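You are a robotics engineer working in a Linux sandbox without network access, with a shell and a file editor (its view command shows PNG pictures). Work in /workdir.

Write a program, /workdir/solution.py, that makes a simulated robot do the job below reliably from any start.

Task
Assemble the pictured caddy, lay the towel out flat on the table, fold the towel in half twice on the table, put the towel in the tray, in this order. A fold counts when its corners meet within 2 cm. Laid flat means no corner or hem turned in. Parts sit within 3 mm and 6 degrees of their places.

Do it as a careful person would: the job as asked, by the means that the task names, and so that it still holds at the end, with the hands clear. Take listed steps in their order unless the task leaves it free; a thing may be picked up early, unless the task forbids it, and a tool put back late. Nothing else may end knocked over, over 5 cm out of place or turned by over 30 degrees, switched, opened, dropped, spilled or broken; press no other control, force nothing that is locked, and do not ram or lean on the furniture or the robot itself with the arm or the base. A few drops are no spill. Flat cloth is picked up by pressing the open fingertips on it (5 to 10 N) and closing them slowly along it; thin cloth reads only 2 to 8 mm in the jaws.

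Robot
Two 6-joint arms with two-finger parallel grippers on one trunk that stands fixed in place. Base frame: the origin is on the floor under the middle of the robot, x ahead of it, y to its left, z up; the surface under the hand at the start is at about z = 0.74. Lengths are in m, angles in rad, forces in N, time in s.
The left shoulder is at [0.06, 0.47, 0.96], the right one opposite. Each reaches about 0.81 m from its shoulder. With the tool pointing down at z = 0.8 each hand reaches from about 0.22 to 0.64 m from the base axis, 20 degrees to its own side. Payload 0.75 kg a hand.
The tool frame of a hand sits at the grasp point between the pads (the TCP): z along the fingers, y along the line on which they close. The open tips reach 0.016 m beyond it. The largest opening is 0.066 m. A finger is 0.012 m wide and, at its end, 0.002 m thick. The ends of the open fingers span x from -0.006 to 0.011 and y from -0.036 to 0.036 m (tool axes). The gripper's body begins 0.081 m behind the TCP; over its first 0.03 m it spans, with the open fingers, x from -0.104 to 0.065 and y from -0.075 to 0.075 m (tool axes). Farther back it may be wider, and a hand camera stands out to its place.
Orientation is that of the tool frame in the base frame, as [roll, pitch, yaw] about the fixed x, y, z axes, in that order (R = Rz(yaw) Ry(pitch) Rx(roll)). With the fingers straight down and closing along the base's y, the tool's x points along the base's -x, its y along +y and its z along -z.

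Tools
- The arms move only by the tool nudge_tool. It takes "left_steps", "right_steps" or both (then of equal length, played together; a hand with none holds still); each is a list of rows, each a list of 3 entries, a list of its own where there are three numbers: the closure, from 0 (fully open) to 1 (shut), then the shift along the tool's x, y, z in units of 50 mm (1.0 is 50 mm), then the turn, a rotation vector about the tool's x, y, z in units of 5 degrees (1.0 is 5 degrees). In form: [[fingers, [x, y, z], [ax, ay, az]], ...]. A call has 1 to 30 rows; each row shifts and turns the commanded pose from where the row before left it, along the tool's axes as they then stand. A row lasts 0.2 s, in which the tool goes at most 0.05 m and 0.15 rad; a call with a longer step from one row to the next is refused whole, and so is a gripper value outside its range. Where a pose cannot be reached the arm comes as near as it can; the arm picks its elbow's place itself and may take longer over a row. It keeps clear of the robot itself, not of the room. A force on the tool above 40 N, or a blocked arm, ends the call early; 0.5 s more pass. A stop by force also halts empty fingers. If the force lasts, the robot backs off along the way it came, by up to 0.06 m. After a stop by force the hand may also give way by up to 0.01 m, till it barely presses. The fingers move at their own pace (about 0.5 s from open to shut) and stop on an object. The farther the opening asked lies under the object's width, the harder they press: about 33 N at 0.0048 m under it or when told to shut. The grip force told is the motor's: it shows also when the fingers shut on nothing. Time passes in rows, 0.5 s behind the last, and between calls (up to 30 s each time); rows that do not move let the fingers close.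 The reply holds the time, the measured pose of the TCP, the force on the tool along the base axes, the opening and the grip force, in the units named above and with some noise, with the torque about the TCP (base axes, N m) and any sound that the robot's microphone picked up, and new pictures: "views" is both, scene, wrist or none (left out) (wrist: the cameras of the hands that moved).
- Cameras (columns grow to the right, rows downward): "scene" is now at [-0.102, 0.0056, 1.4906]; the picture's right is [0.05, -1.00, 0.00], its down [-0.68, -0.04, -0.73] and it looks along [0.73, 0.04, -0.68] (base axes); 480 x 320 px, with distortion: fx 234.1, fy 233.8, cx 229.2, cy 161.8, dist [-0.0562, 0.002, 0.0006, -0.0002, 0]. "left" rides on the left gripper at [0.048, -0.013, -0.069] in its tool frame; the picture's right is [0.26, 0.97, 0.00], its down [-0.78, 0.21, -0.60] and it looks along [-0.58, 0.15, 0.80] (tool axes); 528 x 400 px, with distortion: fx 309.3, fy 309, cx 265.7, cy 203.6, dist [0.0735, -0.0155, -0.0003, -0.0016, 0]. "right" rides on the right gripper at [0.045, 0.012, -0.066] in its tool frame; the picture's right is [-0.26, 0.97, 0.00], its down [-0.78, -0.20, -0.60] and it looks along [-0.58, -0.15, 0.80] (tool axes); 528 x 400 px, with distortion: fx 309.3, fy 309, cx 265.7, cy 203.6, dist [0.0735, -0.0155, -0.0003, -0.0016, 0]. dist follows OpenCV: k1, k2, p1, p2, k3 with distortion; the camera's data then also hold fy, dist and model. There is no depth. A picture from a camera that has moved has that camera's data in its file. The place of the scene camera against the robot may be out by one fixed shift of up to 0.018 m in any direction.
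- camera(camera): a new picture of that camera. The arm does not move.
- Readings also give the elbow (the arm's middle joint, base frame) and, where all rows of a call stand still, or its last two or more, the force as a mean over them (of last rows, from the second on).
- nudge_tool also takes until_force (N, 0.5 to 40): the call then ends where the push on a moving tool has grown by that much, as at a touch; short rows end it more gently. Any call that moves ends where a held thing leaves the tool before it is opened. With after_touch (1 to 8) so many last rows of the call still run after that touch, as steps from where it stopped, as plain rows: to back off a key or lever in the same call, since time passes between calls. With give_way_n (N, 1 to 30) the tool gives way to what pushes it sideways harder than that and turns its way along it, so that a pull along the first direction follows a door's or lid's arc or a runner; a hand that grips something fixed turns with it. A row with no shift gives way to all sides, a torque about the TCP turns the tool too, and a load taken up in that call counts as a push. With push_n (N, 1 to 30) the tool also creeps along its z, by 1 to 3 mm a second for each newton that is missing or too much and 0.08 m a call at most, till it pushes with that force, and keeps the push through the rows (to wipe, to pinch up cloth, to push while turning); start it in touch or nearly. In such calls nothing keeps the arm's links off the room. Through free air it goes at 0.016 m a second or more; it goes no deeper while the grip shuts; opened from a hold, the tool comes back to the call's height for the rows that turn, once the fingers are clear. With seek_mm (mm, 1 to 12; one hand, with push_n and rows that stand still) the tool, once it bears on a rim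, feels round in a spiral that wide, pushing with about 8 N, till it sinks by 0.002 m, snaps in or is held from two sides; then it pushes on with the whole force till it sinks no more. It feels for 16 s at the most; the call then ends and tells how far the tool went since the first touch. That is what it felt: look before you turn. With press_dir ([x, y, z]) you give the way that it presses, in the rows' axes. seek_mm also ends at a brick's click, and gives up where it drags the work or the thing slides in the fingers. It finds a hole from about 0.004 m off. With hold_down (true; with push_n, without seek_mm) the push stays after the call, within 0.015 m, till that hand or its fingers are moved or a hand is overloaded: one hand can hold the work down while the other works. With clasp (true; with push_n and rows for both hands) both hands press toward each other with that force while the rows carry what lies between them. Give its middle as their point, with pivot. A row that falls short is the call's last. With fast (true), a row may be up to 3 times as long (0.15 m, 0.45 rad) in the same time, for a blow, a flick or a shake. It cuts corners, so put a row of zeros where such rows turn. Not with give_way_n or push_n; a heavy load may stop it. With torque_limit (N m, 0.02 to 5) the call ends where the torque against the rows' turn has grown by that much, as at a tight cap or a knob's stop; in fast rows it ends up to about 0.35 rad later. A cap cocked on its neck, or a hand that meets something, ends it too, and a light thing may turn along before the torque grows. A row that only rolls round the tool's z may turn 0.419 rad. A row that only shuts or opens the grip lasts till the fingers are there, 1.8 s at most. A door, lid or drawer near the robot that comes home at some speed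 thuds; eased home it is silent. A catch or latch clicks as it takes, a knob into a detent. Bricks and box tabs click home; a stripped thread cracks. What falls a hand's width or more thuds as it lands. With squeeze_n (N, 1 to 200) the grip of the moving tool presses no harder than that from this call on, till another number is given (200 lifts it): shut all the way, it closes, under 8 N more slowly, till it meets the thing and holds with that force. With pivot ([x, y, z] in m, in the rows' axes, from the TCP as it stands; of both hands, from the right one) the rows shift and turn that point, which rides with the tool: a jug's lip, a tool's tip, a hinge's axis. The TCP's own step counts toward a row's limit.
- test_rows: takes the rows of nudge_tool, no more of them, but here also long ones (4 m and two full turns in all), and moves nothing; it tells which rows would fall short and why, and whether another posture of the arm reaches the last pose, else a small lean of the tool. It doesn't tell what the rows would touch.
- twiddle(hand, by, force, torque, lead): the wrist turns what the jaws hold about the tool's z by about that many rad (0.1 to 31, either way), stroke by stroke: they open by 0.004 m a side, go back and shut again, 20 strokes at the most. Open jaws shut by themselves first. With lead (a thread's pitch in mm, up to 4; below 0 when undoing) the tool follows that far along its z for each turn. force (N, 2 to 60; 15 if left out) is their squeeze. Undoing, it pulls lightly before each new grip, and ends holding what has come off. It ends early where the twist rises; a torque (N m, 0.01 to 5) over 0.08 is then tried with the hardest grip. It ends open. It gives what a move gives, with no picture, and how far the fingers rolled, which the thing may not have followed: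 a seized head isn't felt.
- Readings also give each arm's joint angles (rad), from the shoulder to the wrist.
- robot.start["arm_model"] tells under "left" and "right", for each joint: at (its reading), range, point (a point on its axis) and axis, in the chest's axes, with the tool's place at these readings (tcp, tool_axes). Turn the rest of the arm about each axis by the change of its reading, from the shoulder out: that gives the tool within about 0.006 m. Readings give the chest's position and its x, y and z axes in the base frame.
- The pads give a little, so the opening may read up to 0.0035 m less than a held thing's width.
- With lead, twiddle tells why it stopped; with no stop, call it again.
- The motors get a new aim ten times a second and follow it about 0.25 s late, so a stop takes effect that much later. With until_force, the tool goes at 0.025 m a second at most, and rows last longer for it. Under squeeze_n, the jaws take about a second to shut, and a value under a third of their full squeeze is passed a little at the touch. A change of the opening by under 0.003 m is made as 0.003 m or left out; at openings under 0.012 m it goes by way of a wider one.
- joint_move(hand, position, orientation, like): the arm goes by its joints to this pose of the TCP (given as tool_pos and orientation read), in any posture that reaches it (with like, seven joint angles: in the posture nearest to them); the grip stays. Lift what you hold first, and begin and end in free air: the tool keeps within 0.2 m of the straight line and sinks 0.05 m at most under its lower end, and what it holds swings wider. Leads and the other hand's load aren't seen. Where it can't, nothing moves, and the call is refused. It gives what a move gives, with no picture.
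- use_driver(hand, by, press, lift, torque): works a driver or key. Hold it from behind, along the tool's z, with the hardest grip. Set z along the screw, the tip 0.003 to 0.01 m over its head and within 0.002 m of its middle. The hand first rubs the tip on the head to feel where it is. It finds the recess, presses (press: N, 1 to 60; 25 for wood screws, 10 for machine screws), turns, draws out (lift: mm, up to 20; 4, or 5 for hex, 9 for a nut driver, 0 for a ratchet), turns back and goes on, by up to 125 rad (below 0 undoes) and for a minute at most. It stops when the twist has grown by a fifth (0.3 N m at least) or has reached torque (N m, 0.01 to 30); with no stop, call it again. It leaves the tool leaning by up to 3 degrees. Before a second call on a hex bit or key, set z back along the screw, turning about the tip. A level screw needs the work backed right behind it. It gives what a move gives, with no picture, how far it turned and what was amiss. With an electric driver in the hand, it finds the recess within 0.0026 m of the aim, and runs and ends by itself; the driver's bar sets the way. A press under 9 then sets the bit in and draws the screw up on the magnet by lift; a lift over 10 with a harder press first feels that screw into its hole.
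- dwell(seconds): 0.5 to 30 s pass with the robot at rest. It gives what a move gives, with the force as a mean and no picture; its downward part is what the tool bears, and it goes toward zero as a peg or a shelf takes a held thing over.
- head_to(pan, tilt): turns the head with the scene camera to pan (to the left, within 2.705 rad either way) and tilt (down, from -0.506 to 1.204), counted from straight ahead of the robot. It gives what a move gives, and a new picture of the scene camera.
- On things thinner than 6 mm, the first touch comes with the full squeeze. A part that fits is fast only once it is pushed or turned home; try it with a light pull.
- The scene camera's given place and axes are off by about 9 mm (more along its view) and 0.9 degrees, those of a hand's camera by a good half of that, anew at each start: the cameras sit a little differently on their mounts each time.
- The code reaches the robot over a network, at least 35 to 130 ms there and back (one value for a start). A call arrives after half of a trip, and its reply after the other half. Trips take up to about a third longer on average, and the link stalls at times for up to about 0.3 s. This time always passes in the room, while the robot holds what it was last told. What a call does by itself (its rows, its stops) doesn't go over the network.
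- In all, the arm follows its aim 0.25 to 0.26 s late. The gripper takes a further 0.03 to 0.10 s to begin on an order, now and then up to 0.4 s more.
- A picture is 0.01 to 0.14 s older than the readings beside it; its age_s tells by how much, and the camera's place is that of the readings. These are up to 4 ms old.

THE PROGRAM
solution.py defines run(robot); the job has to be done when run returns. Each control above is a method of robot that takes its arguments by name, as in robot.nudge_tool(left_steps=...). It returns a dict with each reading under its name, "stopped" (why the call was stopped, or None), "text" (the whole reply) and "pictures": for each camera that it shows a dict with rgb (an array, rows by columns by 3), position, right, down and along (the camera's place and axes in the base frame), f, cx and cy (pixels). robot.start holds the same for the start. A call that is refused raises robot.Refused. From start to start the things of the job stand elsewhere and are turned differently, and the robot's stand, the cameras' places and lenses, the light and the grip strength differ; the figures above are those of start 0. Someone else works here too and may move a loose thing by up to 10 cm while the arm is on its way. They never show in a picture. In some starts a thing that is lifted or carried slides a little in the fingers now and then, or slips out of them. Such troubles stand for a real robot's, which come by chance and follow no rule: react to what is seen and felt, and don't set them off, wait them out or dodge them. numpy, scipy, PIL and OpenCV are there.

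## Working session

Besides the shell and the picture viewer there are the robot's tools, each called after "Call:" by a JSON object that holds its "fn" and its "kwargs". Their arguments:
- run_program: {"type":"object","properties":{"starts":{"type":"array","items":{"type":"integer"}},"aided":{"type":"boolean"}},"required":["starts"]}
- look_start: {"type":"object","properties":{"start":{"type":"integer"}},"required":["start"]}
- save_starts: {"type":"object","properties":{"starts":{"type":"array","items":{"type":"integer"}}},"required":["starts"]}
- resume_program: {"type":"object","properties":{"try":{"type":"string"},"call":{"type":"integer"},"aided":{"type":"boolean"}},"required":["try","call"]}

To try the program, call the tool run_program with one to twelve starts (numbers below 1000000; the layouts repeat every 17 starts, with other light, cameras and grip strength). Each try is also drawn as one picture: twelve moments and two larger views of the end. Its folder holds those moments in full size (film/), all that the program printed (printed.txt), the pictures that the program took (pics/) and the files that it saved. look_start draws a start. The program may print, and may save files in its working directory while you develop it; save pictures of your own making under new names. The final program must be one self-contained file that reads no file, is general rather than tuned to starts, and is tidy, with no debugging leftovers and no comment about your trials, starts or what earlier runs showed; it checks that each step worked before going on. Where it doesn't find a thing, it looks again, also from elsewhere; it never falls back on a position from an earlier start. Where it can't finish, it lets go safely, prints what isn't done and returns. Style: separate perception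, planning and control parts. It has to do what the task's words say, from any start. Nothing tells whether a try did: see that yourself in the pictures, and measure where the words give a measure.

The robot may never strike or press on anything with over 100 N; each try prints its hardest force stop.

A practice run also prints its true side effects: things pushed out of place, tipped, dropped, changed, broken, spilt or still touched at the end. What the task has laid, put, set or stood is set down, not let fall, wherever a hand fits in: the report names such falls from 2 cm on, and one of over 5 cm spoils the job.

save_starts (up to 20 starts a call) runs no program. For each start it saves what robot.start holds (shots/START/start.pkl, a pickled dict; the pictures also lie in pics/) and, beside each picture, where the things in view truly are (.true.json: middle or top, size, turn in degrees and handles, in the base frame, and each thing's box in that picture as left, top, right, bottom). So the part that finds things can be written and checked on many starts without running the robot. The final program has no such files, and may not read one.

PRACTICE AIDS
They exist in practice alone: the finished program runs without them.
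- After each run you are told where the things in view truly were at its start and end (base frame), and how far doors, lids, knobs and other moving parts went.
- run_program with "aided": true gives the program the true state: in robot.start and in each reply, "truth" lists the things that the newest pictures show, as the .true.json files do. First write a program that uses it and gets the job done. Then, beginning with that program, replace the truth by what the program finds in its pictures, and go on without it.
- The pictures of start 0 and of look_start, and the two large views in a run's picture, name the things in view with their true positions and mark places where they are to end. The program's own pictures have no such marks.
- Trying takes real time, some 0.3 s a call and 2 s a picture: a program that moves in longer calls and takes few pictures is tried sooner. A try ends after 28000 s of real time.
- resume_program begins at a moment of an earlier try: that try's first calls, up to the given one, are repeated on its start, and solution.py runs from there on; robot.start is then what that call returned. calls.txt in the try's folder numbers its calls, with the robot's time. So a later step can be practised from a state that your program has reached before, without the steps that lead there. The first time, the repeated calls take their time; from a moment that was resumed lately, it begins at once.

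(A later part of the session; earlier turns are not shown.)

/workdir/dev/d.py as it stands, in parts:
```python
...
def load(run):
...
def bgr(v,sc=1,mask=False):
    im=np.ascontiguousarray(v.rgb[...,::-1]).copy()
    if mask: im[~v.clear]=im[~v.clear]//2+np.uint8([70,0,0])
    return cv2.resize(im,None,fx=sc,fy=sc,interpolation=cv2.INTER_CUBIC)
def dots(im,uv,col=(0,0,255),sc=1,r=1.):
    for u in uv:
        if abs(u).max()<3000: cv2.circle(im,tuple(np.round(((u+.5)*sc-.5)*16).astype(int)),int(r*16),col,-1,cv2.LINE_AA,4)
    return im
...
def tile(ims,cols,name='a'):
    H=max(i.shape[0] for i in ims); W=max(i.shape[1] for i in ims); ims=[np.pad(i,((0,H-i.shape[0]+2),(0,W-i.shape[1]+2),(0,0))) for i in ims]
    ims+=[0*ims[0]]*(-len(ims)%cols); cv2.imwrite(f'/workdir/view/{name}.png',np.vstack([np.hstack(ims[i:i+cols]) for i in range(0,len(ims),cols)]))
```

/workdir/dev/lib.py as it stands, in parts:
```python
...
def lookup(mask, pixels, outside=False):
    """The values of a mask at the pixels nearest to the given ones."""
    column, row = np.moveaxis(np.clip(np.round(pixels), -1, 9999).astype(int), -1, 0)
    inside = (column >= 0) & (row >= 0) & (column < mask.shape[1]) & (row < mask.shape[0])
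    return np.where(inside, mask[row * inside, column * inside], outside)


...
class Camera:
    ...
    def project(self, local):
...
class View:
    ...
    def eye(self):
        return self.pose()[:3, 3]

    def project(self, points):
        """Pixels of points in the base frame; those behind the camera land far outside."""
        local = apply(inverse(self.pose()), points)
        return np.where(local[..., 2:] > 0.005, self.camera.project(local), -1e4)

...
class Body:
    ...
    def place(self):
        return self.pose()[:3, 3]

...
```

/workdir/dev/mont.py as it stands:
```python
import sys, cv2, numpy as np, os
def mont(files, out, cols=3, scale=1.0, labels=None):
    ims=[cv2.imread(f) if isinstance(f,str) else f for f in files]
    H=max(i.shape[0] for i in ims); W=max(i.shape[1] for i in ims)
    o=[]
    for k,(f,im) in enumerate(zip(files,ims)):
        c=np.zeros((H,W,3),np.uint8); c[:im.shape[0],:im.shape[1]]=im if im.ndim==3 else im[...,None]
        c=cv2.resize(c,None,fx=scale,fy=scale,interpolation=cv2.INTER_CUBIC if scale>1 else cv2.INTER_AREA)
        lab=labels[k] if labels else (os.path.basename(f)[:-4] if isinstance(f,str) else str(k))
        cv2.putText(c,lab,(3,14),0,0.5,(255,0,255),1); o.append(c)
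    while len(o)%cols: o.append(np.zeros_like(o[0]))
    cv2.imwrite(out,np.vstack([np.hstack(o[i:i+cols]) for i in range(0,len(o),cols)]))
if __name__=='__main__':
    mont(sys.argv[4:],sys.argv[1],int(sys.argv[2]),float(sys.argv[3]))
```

```bash
cd /workdir; cat src/40_control.py
```

```text
# ======================================================================================
# Control: moving the soft arms exactly, gripping, taking pictures
# ======================================================================================

ROW_TIME = 0.2
FRICTION = np.array([3.3, 17.0, 9.0, 3.5, 4.3, 4.5]) * 1e-3    # how far each joint trails its command
COMPLIANCE = np.array([2.1, 2.4, 1.1, 3.5, 3.5, 3.5]) * 1e-3   # rad that a joint gives per N m


def sag(joints, force):
    """How far the joints give under the arm's weight and a force on the tool."""
    axes, pivots = joint_axes(joints)
    (_, _, tool), (elbow, wrist, tcp) = links(joints)
    loads = [(elbow / 2, -11.0 * UP, 2), ((elbow + wrist) / 2, -12.4 * UP, 3),
             (wrist + 0.08 * tool[:, 2], -11.0 * UP, 6), (tcp, force, 6)]
    torques = np.zeros(6)
    for place, load, carried_by in loads:
        torques[:carried_by] += (np.cross(place - pivots, load) * axes).sum(1)[:carried_by]
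    return COMPLIANCE * torques


class Motion:
    """A planned run of one arm: for each row the joint angles, opening and force of pressing."""

    def __init__(self, arm):
        self.arm = arm
        self.steps = [(arm.joints, arm.opening, arm.press)]

    @property
    def tool(self):
        return self.arm.model.tool(self.steps[-1][0])

    def add(self, path, opening=None, press=None):
        _, old_opening, old_press = self.steps[-1]
        opening = old_opening if opening is None else opening
        press = old_press if press is None else press
        for share, joints in zip(np.linspace(0, 1, len(path) + 1)[1:], path):
            self.steps.append((joints, old_opening + share * (opening - old_opening),
                               old_press + share * (press - old_press)))
        return self

    def rows_to(self, target, speed):
        distance, angle = separation(self.tool, target)
        return max(1, int(np.ceil(max(distance / speed, angle / 0.6) / ROW_TIME)))

    def line(self, target, speed=0.15, rows=None, **changes):
        """Goes on to a pose along a straight line."""
        start, path = self.tool, [self.steps[-1][0]]
        rows = rows or self.rows_to(target, speed)
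        for share in np.linspace(0, 1, rows + 1)[1:]:
            joints = self.arm.model.solve(blend(start, target, share), path[-1])
            if joints is None:
                raise Failure(f"the {self.arm.side} arm cannot reach {target[:3, 3].round(2)}")
            path.append(joints)
        return self.add(path[1:], **changes)

    def shift(self, shift, speed=0.15, **options):
        return self.line(shifted(self.tool, shift), speed, **options)

    def swing(self, joints, speed=0.2, **changes):
        """Goes on to a posture by turning all joints evenly."""
        start = self.steps[-1][0]
        tools = [forward(q) for q in np.linspace(start, joints, 9)]
        distance, angle = np.sum([separation(a, b) for a, b in zip(tools, tools[1:])], 0)
        rows = int(np.ceil(max(distance / speed, angle / 0.6, np.abs(joints - start).max() / 0.9, 0.01) / ROW_TIME))
        return self.add(np.linspace(start, joints, rows + 1)[1:], **changes)

    def reach(self, place, rotation, near=None, **options):
        joints = reaching(self.arm.model, place, rotation, near, **options)
        if joints is None:
            raise Failure(f"the {self.arm.side} arm cannot reach {place.round(2)}")
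        return joints

    def turn_to(self, place, rotation):
        """The angle through which the tool turns on its way to a place."""
        return separation(self.tool, self.arm.model.tool(self.reach(place, rotation)))[1]

    def carry(self, place, rows, rotation):
        """Takes the fingertips straight to a place and the tool as near to a rotation as it gets there."""
        start, end, path = self.tool, self.arm.model.tool(self.reach(place, rotation)), [self.steps[-1][0]]
        for share in np.linspace(0, 1, rows + 1)[1:]:
            between = fingertips(start) + share * (place - fingertips(start))
            path.append(self.reach(between, blend(start, end, share)[:3, :3], path[-1], relaxed=FULL_STRETCH))
        return self.add(path[1:])

    def goto(self, tool, speed=0.25, **changes):
        """Swings to the posture for a pose."""
        joints = self.arm.model.solve(tool)
        if joints is None:
            raise Failure(f"the {self.arm.side} arm cannot reach {tool[:3, 3].round(2)}")
        return self.swing(joints, speed, **changes)

    def wait(self, rows, **changes):
        return self.add([self.steps[-1][0]] * rows, **changes)

    def commands(self):
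        """Poses to command, which lead the planned ones by the joints' friction and sag."""
        commands = []
        for (before, _, _), (joints, opening, press) in zip(self.steps, self.steps[1:]):
            loaded = sag(joints, press * UP)
            effort = joints - before + np.clip(sag(joints, 0 * UP) - loaded, -5e-4, 5e-4)
            lead = FRICTION * np.clip(effort / 5e-4, -1, 1)
            commands.append((self.arm.model.shoulder @ forward(joints + lead - loaded), opening))
        return commands


class Arm:
    """One arm with its gripper and camera."""

    def __init__(self, rig, side):
        self.rig, self.side = rig, side
        self.model = ArmModel(side)
        self.camera = Camera(rig.reading["pictures"][side], self.model, self.joints, self.width)
        self.opening, self.press = OPENING, 0.0
        self.command = None

    def read(self, name):
        return np.array(self.rig.reading[f"{self.side}_{name}"], float)

    @property
    def joints(self):
        stated = pose(Rotation.from_euler("xyz", self.read("orientation")).as_matrix(), self.read("tool_pos"))
        angles = self.read("joint angles")[[0, 1, 3, 4, 5, 6]]
        if self.side == "left":
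            angles *= [-1, 1, 1, -1, 1, -1]
        exact = backward(inverse(self.model.shoulder) @ stated, angles, 0.605)
        return angles if exact is None or np.abs(exact - angles).max() > 0.05 else exact

    @property
    def tool(self):
        return self.model.tool(self.joints)

    @property
    def width(self):
        return float(self.read("grip_width"))

    @property
    def tips(self):
        return fingertips(self.tool)

    @property
    def holds(self):
        return bool(self.opening == 0 and self.width > 0.001)

    def plan(self):
        return Motion(self)

    def take_over(self):
        """Makes the commanded pose known by commanding the pose at which the arm stands."""
        joints = self.joints
        self.command = self.model.shoulder @ forward(joints - sag(joints, 0 * UP))
        angles = Rotation.from_matrix(self.command[:3, :3]).as_euler("xyz")
        self.rig.call("joint_move", hand=self.side, position=self.command[:3, 3].tolist(),
                      orientation=angles.tolist(), like=self.read("joint angles").tolist())

    def row(self, command, opening):
        step = inverse(self.command) @ command
        rotation = turn_vector(step[:3, :3])
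        self.command = self.command @ pose(turn(rotation), step[:3, 3])
        return [float(np.clip(1 - opening / OPENING, 0, 1)), (step[:3, 3] / 0.05).tolist(),
                (rotation / np.radians(5)).tolist()]

    def settle(self, target, tolerance=0.0007):
        """Corrects what is left of the way to a pose."""
        for _ in range(3):
            distance, angle = separation(self.tool, target)
            if distance < tolerance and angle < 15 * tolerance:
                return
            self.rig.play(self.plan().line(target, 0.05))

    def land(self, target, tolerance=0.0006, axes=(1, 1, 0)):
        """Comes straight down to a pose again and again, each time allowing for the last miss along
        some axes, till it is met."""
        aim = target
        for _ in range(4):
            error = (self.tool - target)[:3, 3] * axes
            if length(error) < tolerance:
                return
            aim = shifted(aim, -np.clip(error, -0.004, 0.004))
            self.rig.play(self.plan().shift(0.005 * UP, rows=2).line(shifted(aim, 0.005 * UP), rows=2).line(aim, rows=3))

    def view(self, picture):
        return View(self.camera, picture, self.joints, self.width)

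    def look(self):
        return self.view(self.rig.call("camera", camera=self.side)["pictures"][self.side])


class Rig:
    """The robot: both arms and the scene camera."""

    def __init__(self, robot):
        self.robot = robot
        self.reading = dict(robot.start)
        self.camera = Camera(self.reading["pictures"]["scene"])
        self.left, self.right = Arm(self, "left"), Arm(self, "right")

    def call(self, tool, **arguments):
        try:
            reply = getattr(self.robot, tool)(**arguments)
        except self.robot.Refused as refusal:
            raise Failure(f"{tool} was refused: {refusal}") from refusal
        self.reading.update(reply)
        return reply

    def look(self):
        return View(self.camera, self.call("camera", camera="scene")["pictures"]["scene"])

    def aim_head(self):
        self.camera = Camera(self.call("head_to", pan=0.0, tilt=0.85)["pictures"]["scene"])

    def grip(self, arms, opening, rows, **options):
        """Opens or shuts the fingers evenly over some rows, while the arms keep still."""
        steps = {}
        for arm in arms:
            openings = np.linspace(max(arm.opening, arm.width), opening, rows + 1)[1:].clip(0, OPENING)
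            steps[f"{arm.side}_steps"] = [[1 - float(each) / OPENING, [0, 0, 0], [0, 0, 0]] for each in openings]
            arm.opening = opening
        if self.call("nudge_tool", **steps, **options)["stopped"]:
            self.call("nudge_tool", **{side: own[-1:] for side, own in steps.items()}, **options)
            for arm in arms:
                arm.command, arm.press = None, 0.0

    def play(self, *motions, look=False, **options):
        """Runs the motions of one or both arms together; with `look`, returns their views."""
        count = max(len(motion.steps) for motion in motions)
        tracks = []
        for motion in motions:
            if motion.arm.command is None:
                motion.arm.take_over()
            commands = motion.wait(count + 1 - len(motion.steps)).commands()
            tracks.append(commands[:-1] + commands[-2:-1] * 2 + commands[-1:])
        rows = {motion.arm: [] for motion in motions}
        for aims in zip(*tracks):
            starts = [arm.command for arm in rows]
            gaps = np.array([separation(start, aim) for start, (aim, _) in zip(starts, aims)])
            parts = max(1, int(np.ceil((gaps / [0.049, 0.147]).max() / (3 if options.get("fast") else 1))))
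            for part in range(1, parts + 1):
                for arm, start, (aim, opening) in zip(rows, starts, aims):
                    rows[arm].append(arm.row(blend(start, aim, part / parts), opening))
        for motion in motions:
            _, motion.arm.opening, motion.arm.press = motion.steps[-1]
        total = len(rows[motions[0].arm])
        for first in range(0, total, 30):
            steps = {f"{arm.side}_steps": own[first:first + 30] for arm, own in rows.items()}
            if look and first + 30 >= total:
                options["views"] = "wrist"
            reply = self.call("nudge_tool", **steps, **options)
            if reply["stopped"] or "out of reach" in reply["text"]:
                for arm in rows:
                    arm.command, arm.press = None, 0.0
                raise Stopped(f"a move ended early: {reply['stopped'] or 'it fell short'}")
        return [arm.view(reply["pictures"][arm.side]) for arm in rows] if look else None
```

```bash
cd /workdir; cat dev/wrap.py; cat dev/exp/w10.py; cat dev/tw.py; cat dev/build.py; cat dev/r.sh
```

```text
import pickle, time, traceback, os
np.set_printoptions(precision=4,suppress=True,linewidth=200)
def note(*a):
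    with open('notes.txt','a') as f: print(*a,file=f)
LIMIT=[1e9,1e9]; T0=time.time()
class Log:
    def __init__(s,robot):
        s.r=robot; s.Refused=robot.Refused; s.start=robot.start; s.n=0; s.truth={}; s.f=open('log.pkl','wb'); s.put('start',{},robot.start)
    def put(s,n,k,r):
        pickle.dump((n,k,r),s.f); s.f.flush()
        for t in r.get('truth',[]): s.truth[t['name']]=t
    def __getattr__(s,n):
        def f(**k):
            t=time.time(); r=getattr(s.r,n)(**k); r['wall']=time.time()-t; s.n+=1; s.put(n,k,r)
            if r.get('t',0)>LIMIT[0] or time.time()-T0>LIMIT[1]: raise RuntimeError('time limit')
            if r.get('stopped'): note('  stop #',s.n,r['stopped'][:70])
            return r
        return f
def guarded(fn):
    def run(robot):
        cv2.setNumThreads(1); t=time.time()
        try: fn(Log(robot))
        except Exception as e: note(traceback.format_exc()); print('EXC',repr(e)[:100])
        note('wall',round(time.time()-t),'cpu',round(time.process_time()))
    return run
def unknowns_of(rig): return rig.left.model.unknowns+rig.right.model.unknowns+[rig.camera.mount]
def save_state(w,key):
    rig=w.rig; pickle.dump(([u.value for u in unknowns_of(rig)],[b.pose() for b in (w.tray,w.near_edge,w.left_edge)],w.toMine,rig.camera.seat,rig.camera.wood),open(key,'wb'))
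def load_state(w,key):
    rig=w.rig; vals,poses,w.toMine,rig.camera.seat,rig.camera.wood=pickle.load(open(key,'rb'))
    for u,v in zip(unknowns_of(rig),vals): u.value[:]=v
    w.tray,w.near_edge,w.left_edge=[Body(s,p) for s,p in zip((TRAY,TABLE_EDGE,TABLE_EDGE),poses)]
def setup(robot,fresh=False):
    global W
    num=os.getcwd().split('start')[-1]; key='/workdir/dev/cache/h%s.pkl'%num; k0='/workdir/dev/cache/start_%s.pkl'%num; now=robot.start
    if now['t']>0: robot.start=pickle.load(open(k0,'rb'))
    else: pickle.dump(now,open(k0,'wb'))
    rig=Rig(robot); W=w=Workplace(rig); rig.reading.update(now); w.number=int(num)
    for a in (rig.left,rig.right): a.opening=0. if a.read('gripper_force')>3 or a.width<.001 else min(a.width+.0003,OPENING)
    if os.path.exists(key) and not fresh:
        if now['t']==0: rig.aim_head(); w.rest(rig.left,rig.right)
        load_state(w,key); w.leaflet=Body(LEAFLET,pickle.load(open(key+'l','rb'))) if os.path.exists(key+'l') else spot_leaflet(rig.look())
    else:
        w.calibrate(); note('cal',[round(b.support,2) for b in (w.tray,w.near_edge,w.left_edge)])
        R=rot_z(w.near_edge.yaw-np.pi); w.toMine=np.eye(4); t=robot.truth.get('tray') or robot.truth.get('towel tray')
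        if t: w.toMine=pose(R,w.tray.place-R@point(t.get('centre') or t['top'],TABLE))
        save_state(w,key); pickle.dump(w.leaflet.pose(),open(key+'l','wb'))
    return rig,w
def corners(w,tag='',look=True):
    if 'towel' not in w.rig.robot.truth: return note(tag,'#',w.rig.robot.n)
    if look: w.rig.look()
    t=w.rig.robot.truth['towel']; c=apply(w.toMine,t['own_corners'])
    note(tag,'#',w.rig.robot.n,'t',round(w.rig.reading['t']),((c-[0,0,TABLE])*1000).round().astype(int).tolist(),'open',t.get('lies_open'),'top',t['top_z'])
    return c
def after(owner,name,fn):
    old=owner[name] if isinstance(owner,dict) else getattr(owner,name)
    def new(*a,**k):
        r=old(*a,**k); fn(r,*a,**k); return r
    if isinstance(owner,dict): owner[name]=new
    else: setattr(owner,name,new)
mm=lambda x:np.round(np.array(x)*1000).astype(int).tolist()
after(Folding,'slide_tray',lambda r,s,g:note('  tray at',mm(s.place.tray.place),round(s.place.tray.yaw,2),'goal',mm(g)))
def closeups(s,arm,places,tag):
    try:
        for p in places: s.look_down(arm,[p]); note('  closeup #',W.rig.robot.n,tag)
    except Failure as e: note('no closeup',e)
    W.rest(arm)
def inward(sh,idx,by=.03): return [sh.corners[i]+by*1.4*unit(sh.corners.mean(0)-sh.corners[i]) for i in idx]
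def _advance(s,sheet,step,size):
    for _ in range(3):
        try: step(sheet)
        except Failure as failure: report(failure); s.let_go()
        before,sheet=sheet,Sheet(s.survey()); spread('DONE '+step.__name__)
        if sheet.measures(*size,.045):
            if step.__name__!='turn_packet': closeups(s,s.left,inward(sheet,(3,2)) if step.__name__=='fold_sheet' else inward(sheet,(2,))+[sheet.corners.mean(0)],step.__name__)
            return sheet
        if not sheet.measures(*before.sides[:2]): break
    raise Failure('the towel does not lie as it should')
Folding.advance=_advance
def _tray(r,s,sh):
    W.rest(*s.arms); corners(W,'tray'); spread('TRAY'); note('  local',mm(apply(inverse(W.tray.pose()),truec())))
    closeups(s,s.right,[W.tray.place,truec().mean(0)],'tray')
after(Folding,'put_in_tray',_tray)
FL=[0]
after(Spreading,'fling_flat',lambda *a:FL.__setitem__(0,FL[0]+1))
_flat=Sheet.flat
Sheet.flat=property(lambda s:(note('  strict',_flat.fget(s)),_flat.fget(s) or FL[0]>=2 and s.measures(TOWEL_LENGTH,TOWEL_WIDTH,.026) or FL[0]>=4 and s.measures(TOWEL_LENGTH,TOWEL_WIDTH,.04))[1])
def _laid(r,s,**k):
    spread('FLAT'); FL[0]=1; closeups(s,s.left,inward(Sheet(r),(0,3,2,1),.02),'flat')
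after(Spreading,'lay_flat',_laid)
@guarded
def run(robot):
    global BITES,SMALL_BITE,WIDE_BITE
    rig,w=setup(robot); note('began',time.strftime('%H:%M:%S'))
    LIMIT[1]=2400; inset=.036 if w.number in (1,2,6,10,15,22) else .027
    SMALL_BITE,WIDE_BITE=[b._replace(insets=(inset,inset)) for b in (SMALL_BITE,WIDE_BITE)]; BITES=(WIDE_BITE,WIDE_BITE,SMALL_BITE,PLEAT)
    note('variant',BITES[0])
    for _ in range(5):
        try: put_towel_away(w); spread('END')
        except Failure as e: report(e)
def truec(): return apply(W.toMine,W.rig.robot.truth['towel']['own_corners']) if 'towel' in W.rig.robot.truth else np.zeros((4,3))
def _pinched(r,rig,poses,bite):
    rig.look(); c=truec()
    for a,T in poses.items():
        a.look(); d=c-a.tips; k=np.linalg.norm(d,axis=1).argmin()
        note('  pinch #',rig.robot.n,a.side[0],mm(bite[:2]),'at',mm(fingertips(T)[:2]),'ax',round(np.degrees(bearing(T[:3,1]))),'lean',round(np.degrees(np.arccos(min(1,-T[2,2])))),'w',a.width,'c',k,mm(d[k]),[mm(x) for j,x in enumerate(d) if j!=k and length(x)<.06])
after(globals(),'pinch',_pinched)
after(Sheet,'__init__',lambda r,s,o:o.area>.03 and s.flaw<.035 and note('  sheet',mm(s.sides),'yaw',round(np.degrees(s.yaw)),'flaw',mm(s.flaw),'blunt',mm([t.bluntness for t in s.tips]),'ang',[round(np.degrees(t.angle)) for t in s.tips],'area',round(o.area/TOWEL_LENGTH/TOWEL_WIDTH,2)))
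after(Hem,'__init__',lambda r,s,o,y:s.length>.3 and note('  hem',mm(s.length),'wav',mm(s.waviness),[round(np.degrees(t.angle)) for t in s.tips],s.neat,'area',round(o.area/TOWEL_LENGTH/TOWEL_WIDTH,2)))
after(globals(),'uppermost_peak',lambda r,*a:note('  left peak on top #',W.rig.robot.n,r))
after(TowelHands,'survey',lambda r,s:corners(W,'survey',False))
after(Spreading,'trail',lambda r,s,*a:(corners(W,'trail',False),r and note('  tail',mm(s.lane.local(r[0].place)),'dist',mm(length(r[0].place-s.left.tips[:2])),'angle',round(np.degrees(r[0].angle)))))
after(Spreading,'lay_diagonal',lambda r,s,m:corners(W,'diagonal',False))
after(Spreading,'upper_peak',lambda r,s,o:note('  peak',mm(r.place),round(np.degrees(r.angle))))
after(Spreading,'free_corner',lambda r,s,o:note('  free',mm(r[0].place),round(np.degrees(r[0].angle)),round(r[0].roughness*1000,1)))
def report(f): note('RETRY #',W.rig.robot.n,f,'<-',' '.join(x.name for x in traceback.extract_tb(f.__traceback__) if x.name!='new'))
after(Spreading,'fling_flat',lambda r,s,x:note('MOVE fling',mm(x)))
after(Spreading,'turn_hem_in',lambda r,s,x:note('MOVE turn',mm(x)))
_so=smooth_out
def smooth_out(rig,arms,out):
    corners(W,'  before wipe'); note('   tips',[mm(a.tips-[0,0,TABLE]) for a in arms]); _so(rig,arms,out)
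def spread(tag):
    c=truec(); D=np.linalg.norm(c[:,None]-c[None],axis=2); note(tag,'#',W.rig.robot.n,'t',round(W.rig.reading['t']),pairs(),W.rig.robot.truth.get('towel',{}).get('lies_open'))
after(TowelHands,'slide_corner',lambda r,s,a,c:note('MOVE slide',a.side,mm(s.lane.local(c))))
after(Spreading,'fetch',lambda r,s,o:note('MOVE fetch'))
after(Spreading,'hang',lambda r,s:note('  hang',mm([r,s.span]),s.left.read('ft_force').round().tolist()))
after(globals(),'far_corners',lambda r,o,g,y:note('  far #',W.rig.robot.n,mm(r),'guess',mm(g),'true',mm(truec()[:,:2])))
after(globals(),'left_out',lambda r,v,t:note('  left_out #',W.rig.robot.n,r))
after(Folding,'turn_strip',lambda r,s,sh:r and (spread('DONE turn_strip'),note('  strip',mm([s.lane.local(c) for c in r.corners]))))
after(Folding,'turn_round',lambda r,s,*a:note('MOVE drag',round(np.degrees(a[3]))))
after(Workplace,'follow_tray',lambda r,s,v:(s.tray is not getattr(s,'old',s.tray) and note('TRAY MOVED',s.tray.place,s.old.place),setattr(s,'old',s.tray)))
after(Folding,'advance',lambda r,s,sh,step,size:spread('DONE '+step.__name__))
def pairs():
    c=truec(); return {f'{i}{j}':mm([length(c[i,:2]-c[j,:2]),length(c[i]-c[j])]) for i in range(4) for j in range(i) if length(c[i]-c[j])<.12}
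# build.py final  -> solution.py from src/ ; build.py NAME -> library + dev/exp/NAME.py (dev wrapper)
import sys,glob
src=[open(f).read().strip('\n') for f in sorted(glob.glob('/workdir/src/*.py'))]
lib='\n\n\n'.join(src)+'\n'
open('/workdir/dev/lib.py','w').write(lib)
if len(sys.argv)>1:
    if sys.argv[1]=='final': open('/workdir/solution.py','w').write(lib)
    else:
        open('/workdir/solution.py','w').write(lib+'\n\n'+open('/workdir/dev/wrap.py').read()+'\n'+open('/workdir/dev/tw.py').read()+'\n'+open('/workdir/dev/ex.py').read()+'\n'+open('/workdir/dev/cw.py').read()+'\n'+open(f'/workdir/dev/exp/{sys.argv[1]}.py').read())
#!/bin/bash
cd /workdir; f=$1; shift; python3 dev/$f.py "$@"
```

```bash
cd /workdir; cat src/10_geometry.py; cat dev/d.py; cat dev/fake.py; ls runs/054_start3 | head; ls runs/054_start3/pics | head -5; ls runs/002*/pics | head
```

```text
# ======================================================================================
# Geometry: poses and the kinematics of the arms
# ======================================================================================

def unit(vector):
    vector = np.asarray(vector, float)
    return vector / np.maximum(np.linalg.norm(vector, axis=-1, keepdims=True), 1e-12)


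def length(vector):
    return float(np.linalg.norm(vector))


def wrap(angle, period=2 * np.pi):
    return (angle + period / 2) % period - period / 2


def heading(angle):
    return np.array([np.cos(angle), np.sin(angle), 0.0])


def bearing(vector):
    return float(np.arctan2(vector[1], vector[0]))


def point(xy, z):
    return np.array([xy[0], xy[1], z], float)


def rot_y(angle):
    c, s = np.cos(angle), np.sin(angle)
    return np.array([[c, 0, s], [0, 1, 0], [-s, 0, c]])


def rot_z(angle):
    c, s = np.cos(angle), np.sin(angle)
    return np.array([[c, -s, 0], [s, c, 0], [0, 0, 1]])


def turn(vector):
    return cv2.Rodrigues(np.array(vector, float))[0]


def turn_vector(rotation):
    return cv2.Rodrigues(np.ascontiguousarray(rotation))[0].ravel()


def pose(rotation=np.eye(3), position=(0, 0, 0)):
    matrix = np.eye(4)
    matrix[:3, :3], matrix[:3, 3] = rotation, position
    return matrix


def small_pose(values):
    """The pose for a rotation vector followed by a shift."""
    return pose(turn(values[:3]), values[3:])


def inverse(frame):
    return pose(frame[:3, :3].T, -frame[:3, :3].T @ frame[:3, 3])


def apply(frame, points):
    return np.asarray(points, float) @ frame[:3, :3].T + frame[:3, 3]


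def shifted(frame, shift):
    return pose(frame[:3, :3], frame[:3, 3] + shift)


def separation(a, b):
    """Distance and angle between two poses."""
    return length(a[:3, 3] - b[:3, 3]), length(turn_vector(a[:3, :3].T @ b[:3, :3]))


def blend(a, b, share):
    rotation = a[:3, :3] @ turn(share * turn_vector(a[:3, :3].T @ b[:3, :3]))
    return pose(rotation, a[:3, 3] + share * (b[:3, 3] - a[:3, 3]))


def pointing_down(yaw, lean=0.0, toward=0.0):
    """Tool rotation with the fingers down, closing across the heading `yaw`; the fingers are
    then tipped by `lean` to point toward the heading `toward`."""
    return turn(lean * heading(toward - np.pi / 2)) @ rot_z(yaw) @ np.diag([-1.0, 1.0, -1.0])


UPPER_ARM = np.array([0.06, 0.0, 0.3])
FOREARM = 0.3
WRIST_TO_TCP = 0.1997
JOINT_LOW = np.array([-3.0, -1.78, 0.06, -2.95, -1.78, -2.98])
JOINT_HIGH = np.array([3.0, 1.19, 3.07, 2.95, 2.16, 2.98])
FULL_STRETCH = 0.602  # longest distance from shoulder to wrist that is used


def links(joints):
    """Rotations of the upper arm, forearm and tool; places of the elbow, wrist and TCP."""
    upper = rot_z(joints[0]) @ rot_y(joints[1])
    fore = upper @ rot_y(joints[2])
    tool = fore @ rot_z(joints[3]) @ rot_y(joints[4]) @ rot_z(joints[5])
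    elbow = upper @ UPPER_ARM
    wrist = elbow + FOREARM * fore[:, 2]
    return (upper, fore, tool), (elbow, wrist, wrist + WRIST_TO_TCP * tool[:, 2])


def forward(joints):
    """The tool's pose, seen from the shoulder."""
    rotations, places = links(joints)
    return pose(rotations[2], places[2])


def backward(tool, near=None, stretch=FULL_STRETCH):
    """Joint angles for a tool pose seen from the shoulder, or None if it is too far."""
    wrist = tool[:3, 3] - WRIST_TO_TCP * tool[:3, 2]
    span, upper = length(wrist), length(UPPER_ARM)
    if not 0.12 < span < stretch:
        return None
    waist, slope = bearing(wrist), np.arccos(wrist[2] / span)
    shoulder = (slope - np.arccos((upper**2 + span**2 - FOREARM**2) / (2 * upper * span))
                - np.arctan2(UPPER_ARM[0], UPPER_ARM[2]))
    fore = slope + np.arccos((FOREARM**2 + span**2 - upper**2) / (2 * FOREARM * span))
    m = (rot_z(waist) @ rot_y(fore)).T @ tool[:3, :3]
    joints = np.array([waist, shoulder, fore - shoulder, np.arctan2(m[1, 2], m[0, 2]),
                       np.arccos(np.clip(m[2, 2], -1, 1)), np.arctan2(m[2, 1], -m[2, 0])])
    if near is None:
        return joints
    flipped = joints * [1, 1, 1, 1, -1, 1] + [0, 0, 0, np.pi, 0, np.pi]
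    return near + min((wrap(q - near) for q in (joints, flipped)), key=length)


def joint_axes(joints):
    """Each joint's axis and a point on it, seen from the shoulder."""
    (upper, fore, tool), (elbow, wrist, _) = links(joints)
    axes = [UP, upper[:, 1], upper[:, 1], fore[:, 2], (fore @ rot_z(joints[3]))[:, 1], tool[:, 2]]
    return np.array(axes), np.array([np.zeros(3), np.zeros(3), elbow, wrist, wrist, wrist])


class Unknown:
    """Some numbers that are estimated from pictures, expected within `spread` of zero."""

    def __init__(self, *spread):
        self.spread = np.array(spread, float)
        self.value = np.zeros(len(spread))


class ArmModel:
    """Where an arm's tool and camera truly are for given readings of its joints."""

    def __init__(self, side):
        self.shoulder = pose(position=(0.06, 0.47 if side == "left" else -0.47, 0.96))
        self.offsets = Unknown(0.01, 0.04, 0.04, 0.08, 0.05, 0.05)
        self.stand = Unknown(0.02, 0.02, 0.02, 0.006, 0.006, 0.012)
        self.mount = Unknown(0.01, 0.01, 0.008, 0.006, 0.006, 0.012)
        self.unknowns = [self.offsets, self.stand, self.mount]
        self.floor = lambda places: TABLE + 0.04  # the heights above which the gripper's body has to stay

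    def base(self):
        return self.shoulder @ small_pose(self.stand.value)

    def tool(self, joints):
        return self.base() @ forward(joints + self.offsets.value)

    def solve(self, tool, near=None):
        """Joint readings that bring the tool to this pose, or None if there are none."""
        offsets = self.offsets.value
        joints = backward(inverse(self.base()) @ tool, None if near is None else near + offsets)
        if joints is None:
            return None
        joints = joints - offsets
        usable = ((joints > JOINT_LOW) & (joints < JOINT_HIGH)).all()
        return joints if usable and length(links(joints)[1][1]) < FULL_STRETCH else None
from lib import *
import pickle,glob,json,time,os,sys
from mont import mont
np.set_printoptions(precision=3,suppress=True,linewidth=200)
def readlog(run):
    p=glob.glob(f'/workdir/runs/{run}*/log.pkl') if not os.path.isdir(f'/workdir/runs/{run}') else [f'/workdir/runs/{run}/log.pkl']
    f=open(p[0],'rb'); L=[]
    while True:
        try: L.append(pickle.load(f))
        except Exception: break
    return L[0] if isinstance(L[0],list) else L
class Rb: pass
def load(run):
    L=readlog(run); r=Rb(); r.start=L[0][2]; num=(run if 'start' in run else glob.glob(f'/workdir/runs/{run}*')[0]).split('start')[-1]; k0=f'/workdir/dev/cache/start_{num}.pkl'
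    if r.start['t']>0: r.start=pickle.load(open(k0 if os.path.exists(k0) else f'/workdir/shots/{num}/start.pkl','rb'))
    rig=Rig(r); w=rig.w=Workplace(rig)
    if os.path.exists(f'/workdir/dev/cache/h{num}.pkl') and int(run[:3])>19:
        vals,poses,w.toMine,rig.camera.seat,rig.camera.wood=pickle.load(open(f'/workdir/dev/cache/h{num}.pkl','rb'))
    else: vals,poses,w.toMine=pickle.load(open(f'/workdir/dev/cache/{num}.pkl','rb'))
    for u,v in zip(rig.left.model.unknowns+rig.right.model.unknowns+[rig.camera.mount],vals): u.value[:]=v
    w.tray,w.near_edge,w.left_edge=[Body(s,p) for s,p in zip((TRAY,TABLE_EDGE,TABLE_EDGE),poses)]
    V={'scene':[],'left':[],'right':[]}; T={}
    for i,(n,k,rep) in enumerate(L):
        rig.reading.update(rep); T={**T,**{t['name']:t for t in rep.get('truth',[])}}
        for c,p in rep.get('pictures',{}).items():
            v=View(rig.camera,p) if c=='scene' else getattr(rig,c).view(p); v.call=i; v.truth=T; V[c].append(v)
    return rig,V,T
def bgr(v,sc=1,mask=False):
    im=np.ascontiguousarray(v.rgb[...,::-1]).copy()
    if mask: im[~v.clear]=im[~v.clear]//2+np.uint8([70,0,0])
    return cv2.resize(im,None,fx=sc,fy=sc,interpolation=cv2.INTER_CUBIC)
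def dots(im,uv,col=(0,0,255),sc=1,r=1.):
    for u in uv:
        if abs(u).max()<3000: cv2.circle(im,tuple(np.round(((u+.5)*sc-.5)*16).astype(int)),int(r*16),col,-1,cv2.LINE_AA,4)
    return im
def show(v,matches,sc=1,mask=True):
    im=bgr(v,sc,mask)
    for e in matches:
        if e.view is v and len(e.points):
            ok=(abs(e.residuals())<1.3)&(e.weights>0); uv=v.camera.project(apply(e.relative(),e.points))
            dots(im,uv[ok],(0,200,0),sc); dots(im,uv[~ok],(0,0,255),sc)
    return im
def tpose(t,off=0):
    return pose(rot_z(np.radians(t['yaw'])+off),point(t['centre'],t['foot_top_z'][0]))
def crop(v,P,half,sc):
    u=v.project(np.array(P,float)); M=np.float32([[sc,0,(half-u[0]+.5)*sc-.5],[0,sc,(half-u[1]+.5)*sc-.5]])
    return cv2.warpAffine(bgr(v),M,(int(2*half*sc),)*2,flags=cv2.INTER_CUBIC),lambda uv:uv@M[:,:2].T+M[:,2]
def bestviews(views,P,n,r=.03):
    sc=[]
    for v in views:
        uv=v.project(np.array(P)+circle(r,0)); sc.append(lookup(v.clear,uv).mean()**4/length(v.eye()-P))
    return [views[i] for i in np.argsort(sc)[::-1][:n]]
class Replay:
    class Refused(Exception): pass
    def __init__(s,run): s.L=readlog(run); s.start=s.L[0][2]; s.i=0; s.n=0; s.truth={t['name']:t for r in s.L for t in r[2].get('truth',[])}
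    def __getattr__(s,n):
        def f(**k):
            s.i+=1
            assert s.L[s.i][0]==n,(s.i,n,s.L[s.i][0])
            while n=='nudge_tool' and 'views' in k and not s.L[s.i][2].get('pictures'): s.i+=1
            return s.L[s.i][2]
        return f

def topview(views,chart,z=.742):
    return np.uint8(np.dstack([chart.merge(views,[v.smooth[...,c] for v in views],z)[0] for c in (2,1,0)]))
def flip(im): return np.ascontiguousarray(im[::-1,::-1])
def drawtips(o,views,sc=1,truth=None,tips=None):
    im=cv2.resize(topview(views,o.chart),None,fx=sc,fy=sc); c=o.chart.cells
    dots(im,c(o.contour[o.sure])[::3],(0,255,0),sc,.6); dots(im,c(o.contour[~o.sure])[::3],(255,0,0),sc,.6)
    for t in (o.tips() if tips is None else tips): dots(im,c([t.place+d*heading(t.inward)[:2] for d in (0,.004,.008,.012)]),(0,0,0),sc,1.5)
    if truth is not None: dots(im,c(truth),(255,0,255),sc,2)
    return flip(im)
def tile(ims,cols,name='a'):
    H=max(i.shape[0] for i in ims); W=max(i.shape[1] for i in ims); ims=[np.pad(i,((0,H-i.shape[0]+2),(0,W-i.shape[1]+2),(0,0))) for i in ims]
    ims+=[0*ims[0]]*(-len(ims)%cols); cv2.imwrite(f'/workdir/view/{name}.png',np.vstack([np.hstack(ims[i:i+cols]) for i in range(0,len(ims),cols)]))
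# kinematic dry run: a robot that reaches every command exactly, to test planning code without the simulator
from d import *
import lib
OLD=Arm.joints,Arm.width,Arm.read
def dry(run,call=None):
    Arm.joints,Arm.width,Arm.read=OLD
    rig,V,T=load(run); w=rig.w; J={a:resting_posture(a.side) for a in (rig.left,rig.right)}
    Arm.joints=property(lambda s:J[s]); Arm.width=property(lambda s:max(.002,s.opening)); Arm.read=lambda s,n:np.array([0,0,20.])
    def play(*ms,look=False,**o):
        for m in ms:
            Q=np.array([s[0] for s in m.steps]); jump=np.abs(np.diff(Q,axis=0)).max()
            if jump>(.6 if o.get('fast') else .3): print('   jump',m.arm.side,round(jump,2),(i:=np.abs(np.diff(Q,axis=0)).max(1).argmax()),len(Q),Q[i].round(2),Q[i+1].round(2),fingertips(m.arm.model.tool(Q[i])))
            J[m.arm],m.arm.opening,m.arm.press=m.steps[-1]
        rig.time+=max(len(m.steps) for m in ms)*.2+1
        return [None]*len(ms)
    def grip(arms,op,rows,**o):
        for a in arms: a.opening=op
    rig.play=play; rig.grip=grip; rig.time=0; rig.J=J; rig.look=lambda:None
    return rig,w
class Rect:
    "stands for an outline: a rectangle"
    def __init__(s,c): s.c=np.array(c)[:,:2]; s.poly=np.float32(s.c*1000)
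    def border(s,inner,inward):
        P=inner[:2]+np.arange(.02,-.07,-.001)[:,None]*heading(inward)[:2]; k=[i for i,p in enumerate(P) if cv2.pointPolygonTest(s.poly,tuple(p*1000),False)>0]
        return P[k[-1]] if k else inner[:2]
    def corner(s,near,*a): return s.c[np.linalg.norm(s.c-near[:2],axis=1).argmin()]
    area=.1
def sheet(lane,a0,a1,c0,c1):
    class S: pass
    s=S(); s.corners=np.array([lane.at(*p)[:2] for p in ((a0,c1),(a0,c0),(a1,c0),(a1,c1))]); s.yaw=lane.yaw; s.sides=np.array([c1-c0,a1-a0]*2); s.axis=lane.yaw+np.pi/2*(c1-c0>a1-a0); s.outline=Rect(s.corners); return s
def rect(lane,a0,c0,deep,wide,yaw=0):
    s=sheet(lane,0,deep,0,wide); o=lane.at(a0,c0)[:2]; s.corners=o+(s.corners-lane.at(0,0)[:2])@rot_z(yaw)[:2,:2].T; s.yaw+=yaw; s.axis+=yaw; s.outline=Rect(s.corners); return s
if __name__=='__main__':
    for n in (sys.argv[1:] or (0,1,2,3,4,5,8,16)):
        rig,w=dry(sorted(glob.glob(f'/workdir/runs/0[2-4]?_start{n}'))[-1].split('/')[-1]); S=Spreading(w); F=Folding(w); L,R=rig.left,rig.right; lane=S.lane; print('==',n)
        cur=[None]; Arm.width=property(lambda s:max(.0045,s.opening))
        def closely(s,poses):
            rig.play(*[a.plan().swing(backed_off(a.model,T,.12),.25,opening=OPENING) for a,T in poses.items()]); return [cur[0]]*len(poses)
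        TowelHands.look_closely=closely; lib.Outline=lambda *a:None; lib.far_corners=lambda o,g,y:g+[0,.02]; lib.left_out=lambda *a:False; Arm.look=lambda s:None; lib.Sheet=lambda o:rect(lane,*(lane.local(R.tips)-[.03,.047]),.468,.165,0); TowelHands.outline=TowelHands.survey=lambda s:cur[0]
        lib.Hem=lambda o,y:type('H',(),{'corners':o.c[:2].copy()})
        if not hasattr(lib,'_so'):
            lib._so=lib.smooth_out
            def so(rig,arms,o): print('      wipe',[next((way for way in (WIPE, 0.018, 0.01,0) if feasible(wiping, arm, way * o)), None) for arm in arms]); lib._so(rig,arms,o)
            lib.smooth_out=so
        def step(name,f):
            t=rig.time
            try: f(); print('  ',name,'ok',round(rig.time-t),[(lane.local(a.tips).round(3).tolist(),round(np.degrees(np.arccos(min(1,-a.tool[2,2]))))) for a in (L,R)])
            except Failure as e: print('  ',name,'FAIL',e)
        def rest():
            w.rest(L,R); L.opening=R.opening=OPENING
        s=sheet(lane,.06,.3,0,.468); cur[0]=s.outline
        step('side',lambda:S.take_side(s.outline,BITES)); step('fling',lambda:S.fling_flat(S.hang())); rest()
        S.take_side(s.outline,BITES); step('hem',lambda:S.turn_hem_in(S.hang())); rest()
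        step('slide',lambda:S.slide_corner(L,lane.at(.004,.49))); rest(); step('slideR',lambda:S.slide_corner(R,lane.at(.004,0))); rest()
        for a in (R,): rig.play(a.plan().swing(a.plan().reach(point(w.tray.place,TABLE+.03)+[-.08,.07,0],pointing_down(0)),opening=0)); step('laydown',lambda:S.lay_down(a)); rest()
        s=sheet(lane,.045,.375,0,.468); cur[0]=s.outline; step('fold1',lambda:F.fold_sheet(s)); rest()
        s=sheet(lane,.035,.2,0,.468); step('turn',lambda:F.turn_strip(s))
        c=lane.local(R.tips)[1]-.047
        a0=lane.local(R.tips)[0]-.03; rest(); s=rect(lane,a0,c,.468,.165,.05); cur[0]=s.outline; step('fold2',lambda:F.fold_strip(s))
        far=lane.local(R.tips)[0]; s=sheet(lane,far-.234,far,c,c+.165); rest(); step('packet',lambda:F.turn_packet(s)); rest()
        c=max(.1,.085-lane.frame[1,3])-.07; s=sheet(lane,.04,.21,c,c+.235); cur[0]=s.outline; home=w.tray.place; g=F.handy_place(); print('    shift',(g-home).round(3),'gap',s.corners[1,1]-g[1]-.12)
        def moved(s): rest(); w.tray=Body(TRAY,pose(rot_z(w.tray.yaw),G[0]))
        G=[g]; Folding.survey=moved; step('trayL',lambda:F.slide_tray(g)); G=[home]; step('trayR',lambda:F.slide_tray(home)); G=[g]; F.slide_tray(g); del Folding.survey
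        step('tray',lambda:F.put_in_tray(s)); print('     in tray',[apply(inverse(w.tray.pose()),a.tips).round(3) for a in (L,R)]); rest()
calls.txt
film
film.png
log.pkl
notes.txt
pics
printed.txt
solution.py
000_left.json
000_left.png
000_right.json
000_right.png
000_scene.json
000_left.json
000_left.png
000_right.json
000_right.png
000_scene.json
000_scene.png
002_right.json
002_right.png
004_right.json
004_right.png
```

View /workdir/start0/pics/000_left.png

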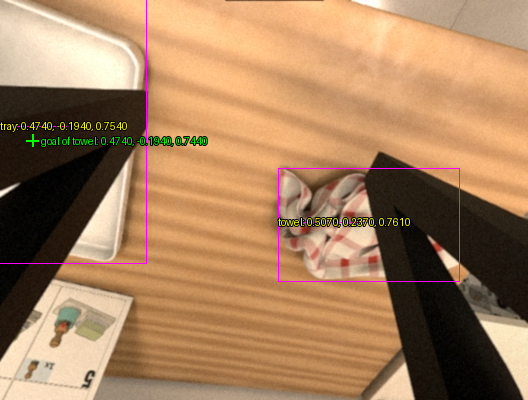

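```bash
cd /workdir; cat > dev/t101.py <<'E'
from d import *
ims=[]
for run in sys.argv[1:]:
    rig,V,T=load(run); w=rig.w
    P=np.array([[w.near_edge.place[0]-dx,y,.74] for dx in (0,.04,.08,.12) for y in (0,.1,.2,.3,.4)])
    sc=[(lookup(v.clear,v.project(P)).mean(),i) for i,v in enumerate(V['left']+V['right'])]
    for s,i in sorted(sc)[::-1][:2]:
        v=(V['left']+V['right'])[i]; im=bgr(v); dots(im,v.project(P),r=2); ims.append(im); print(run,v.call,s,v.eye())
    v=V['scene'][0]; im=bgr(v); dots(im,v.project(P),r=1.5); ims.append(im)
tile(ims,3)
E
dev/r.sh t101 054_start3 054_start1; ls runs | grep -E '^0(0[2-9]|1[0-9])' | head -40
```

```text
054_start3 70 0.55 [ 0.252 -0.027  0.913]
054_start3 220 0.5 [0.358 0.229 1.103]
054_start1 82 0.3 [0.48  0.229 1.103]
054_start1 10 0.25 [0.446 0.388 1.107]
002_start0
003_start0
004_start5
005_start0
006_start0
006_start1
006_start15
006_start4
007_start0
007_start10
007_start18
007_start8
008_start0
008_start13
008_start3
008_start8
009_start0
009_start13
009_start3
009_start8
010_start0
010_start8
011_start1
011_start10
011_start11
011_start12
011_start2
011_start4
011_start5
011_start6
011_start7
011_start9
012_start0
012_start1
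012_start2
012_start3
012_start4
012_start8
013_start0
013_start1
```

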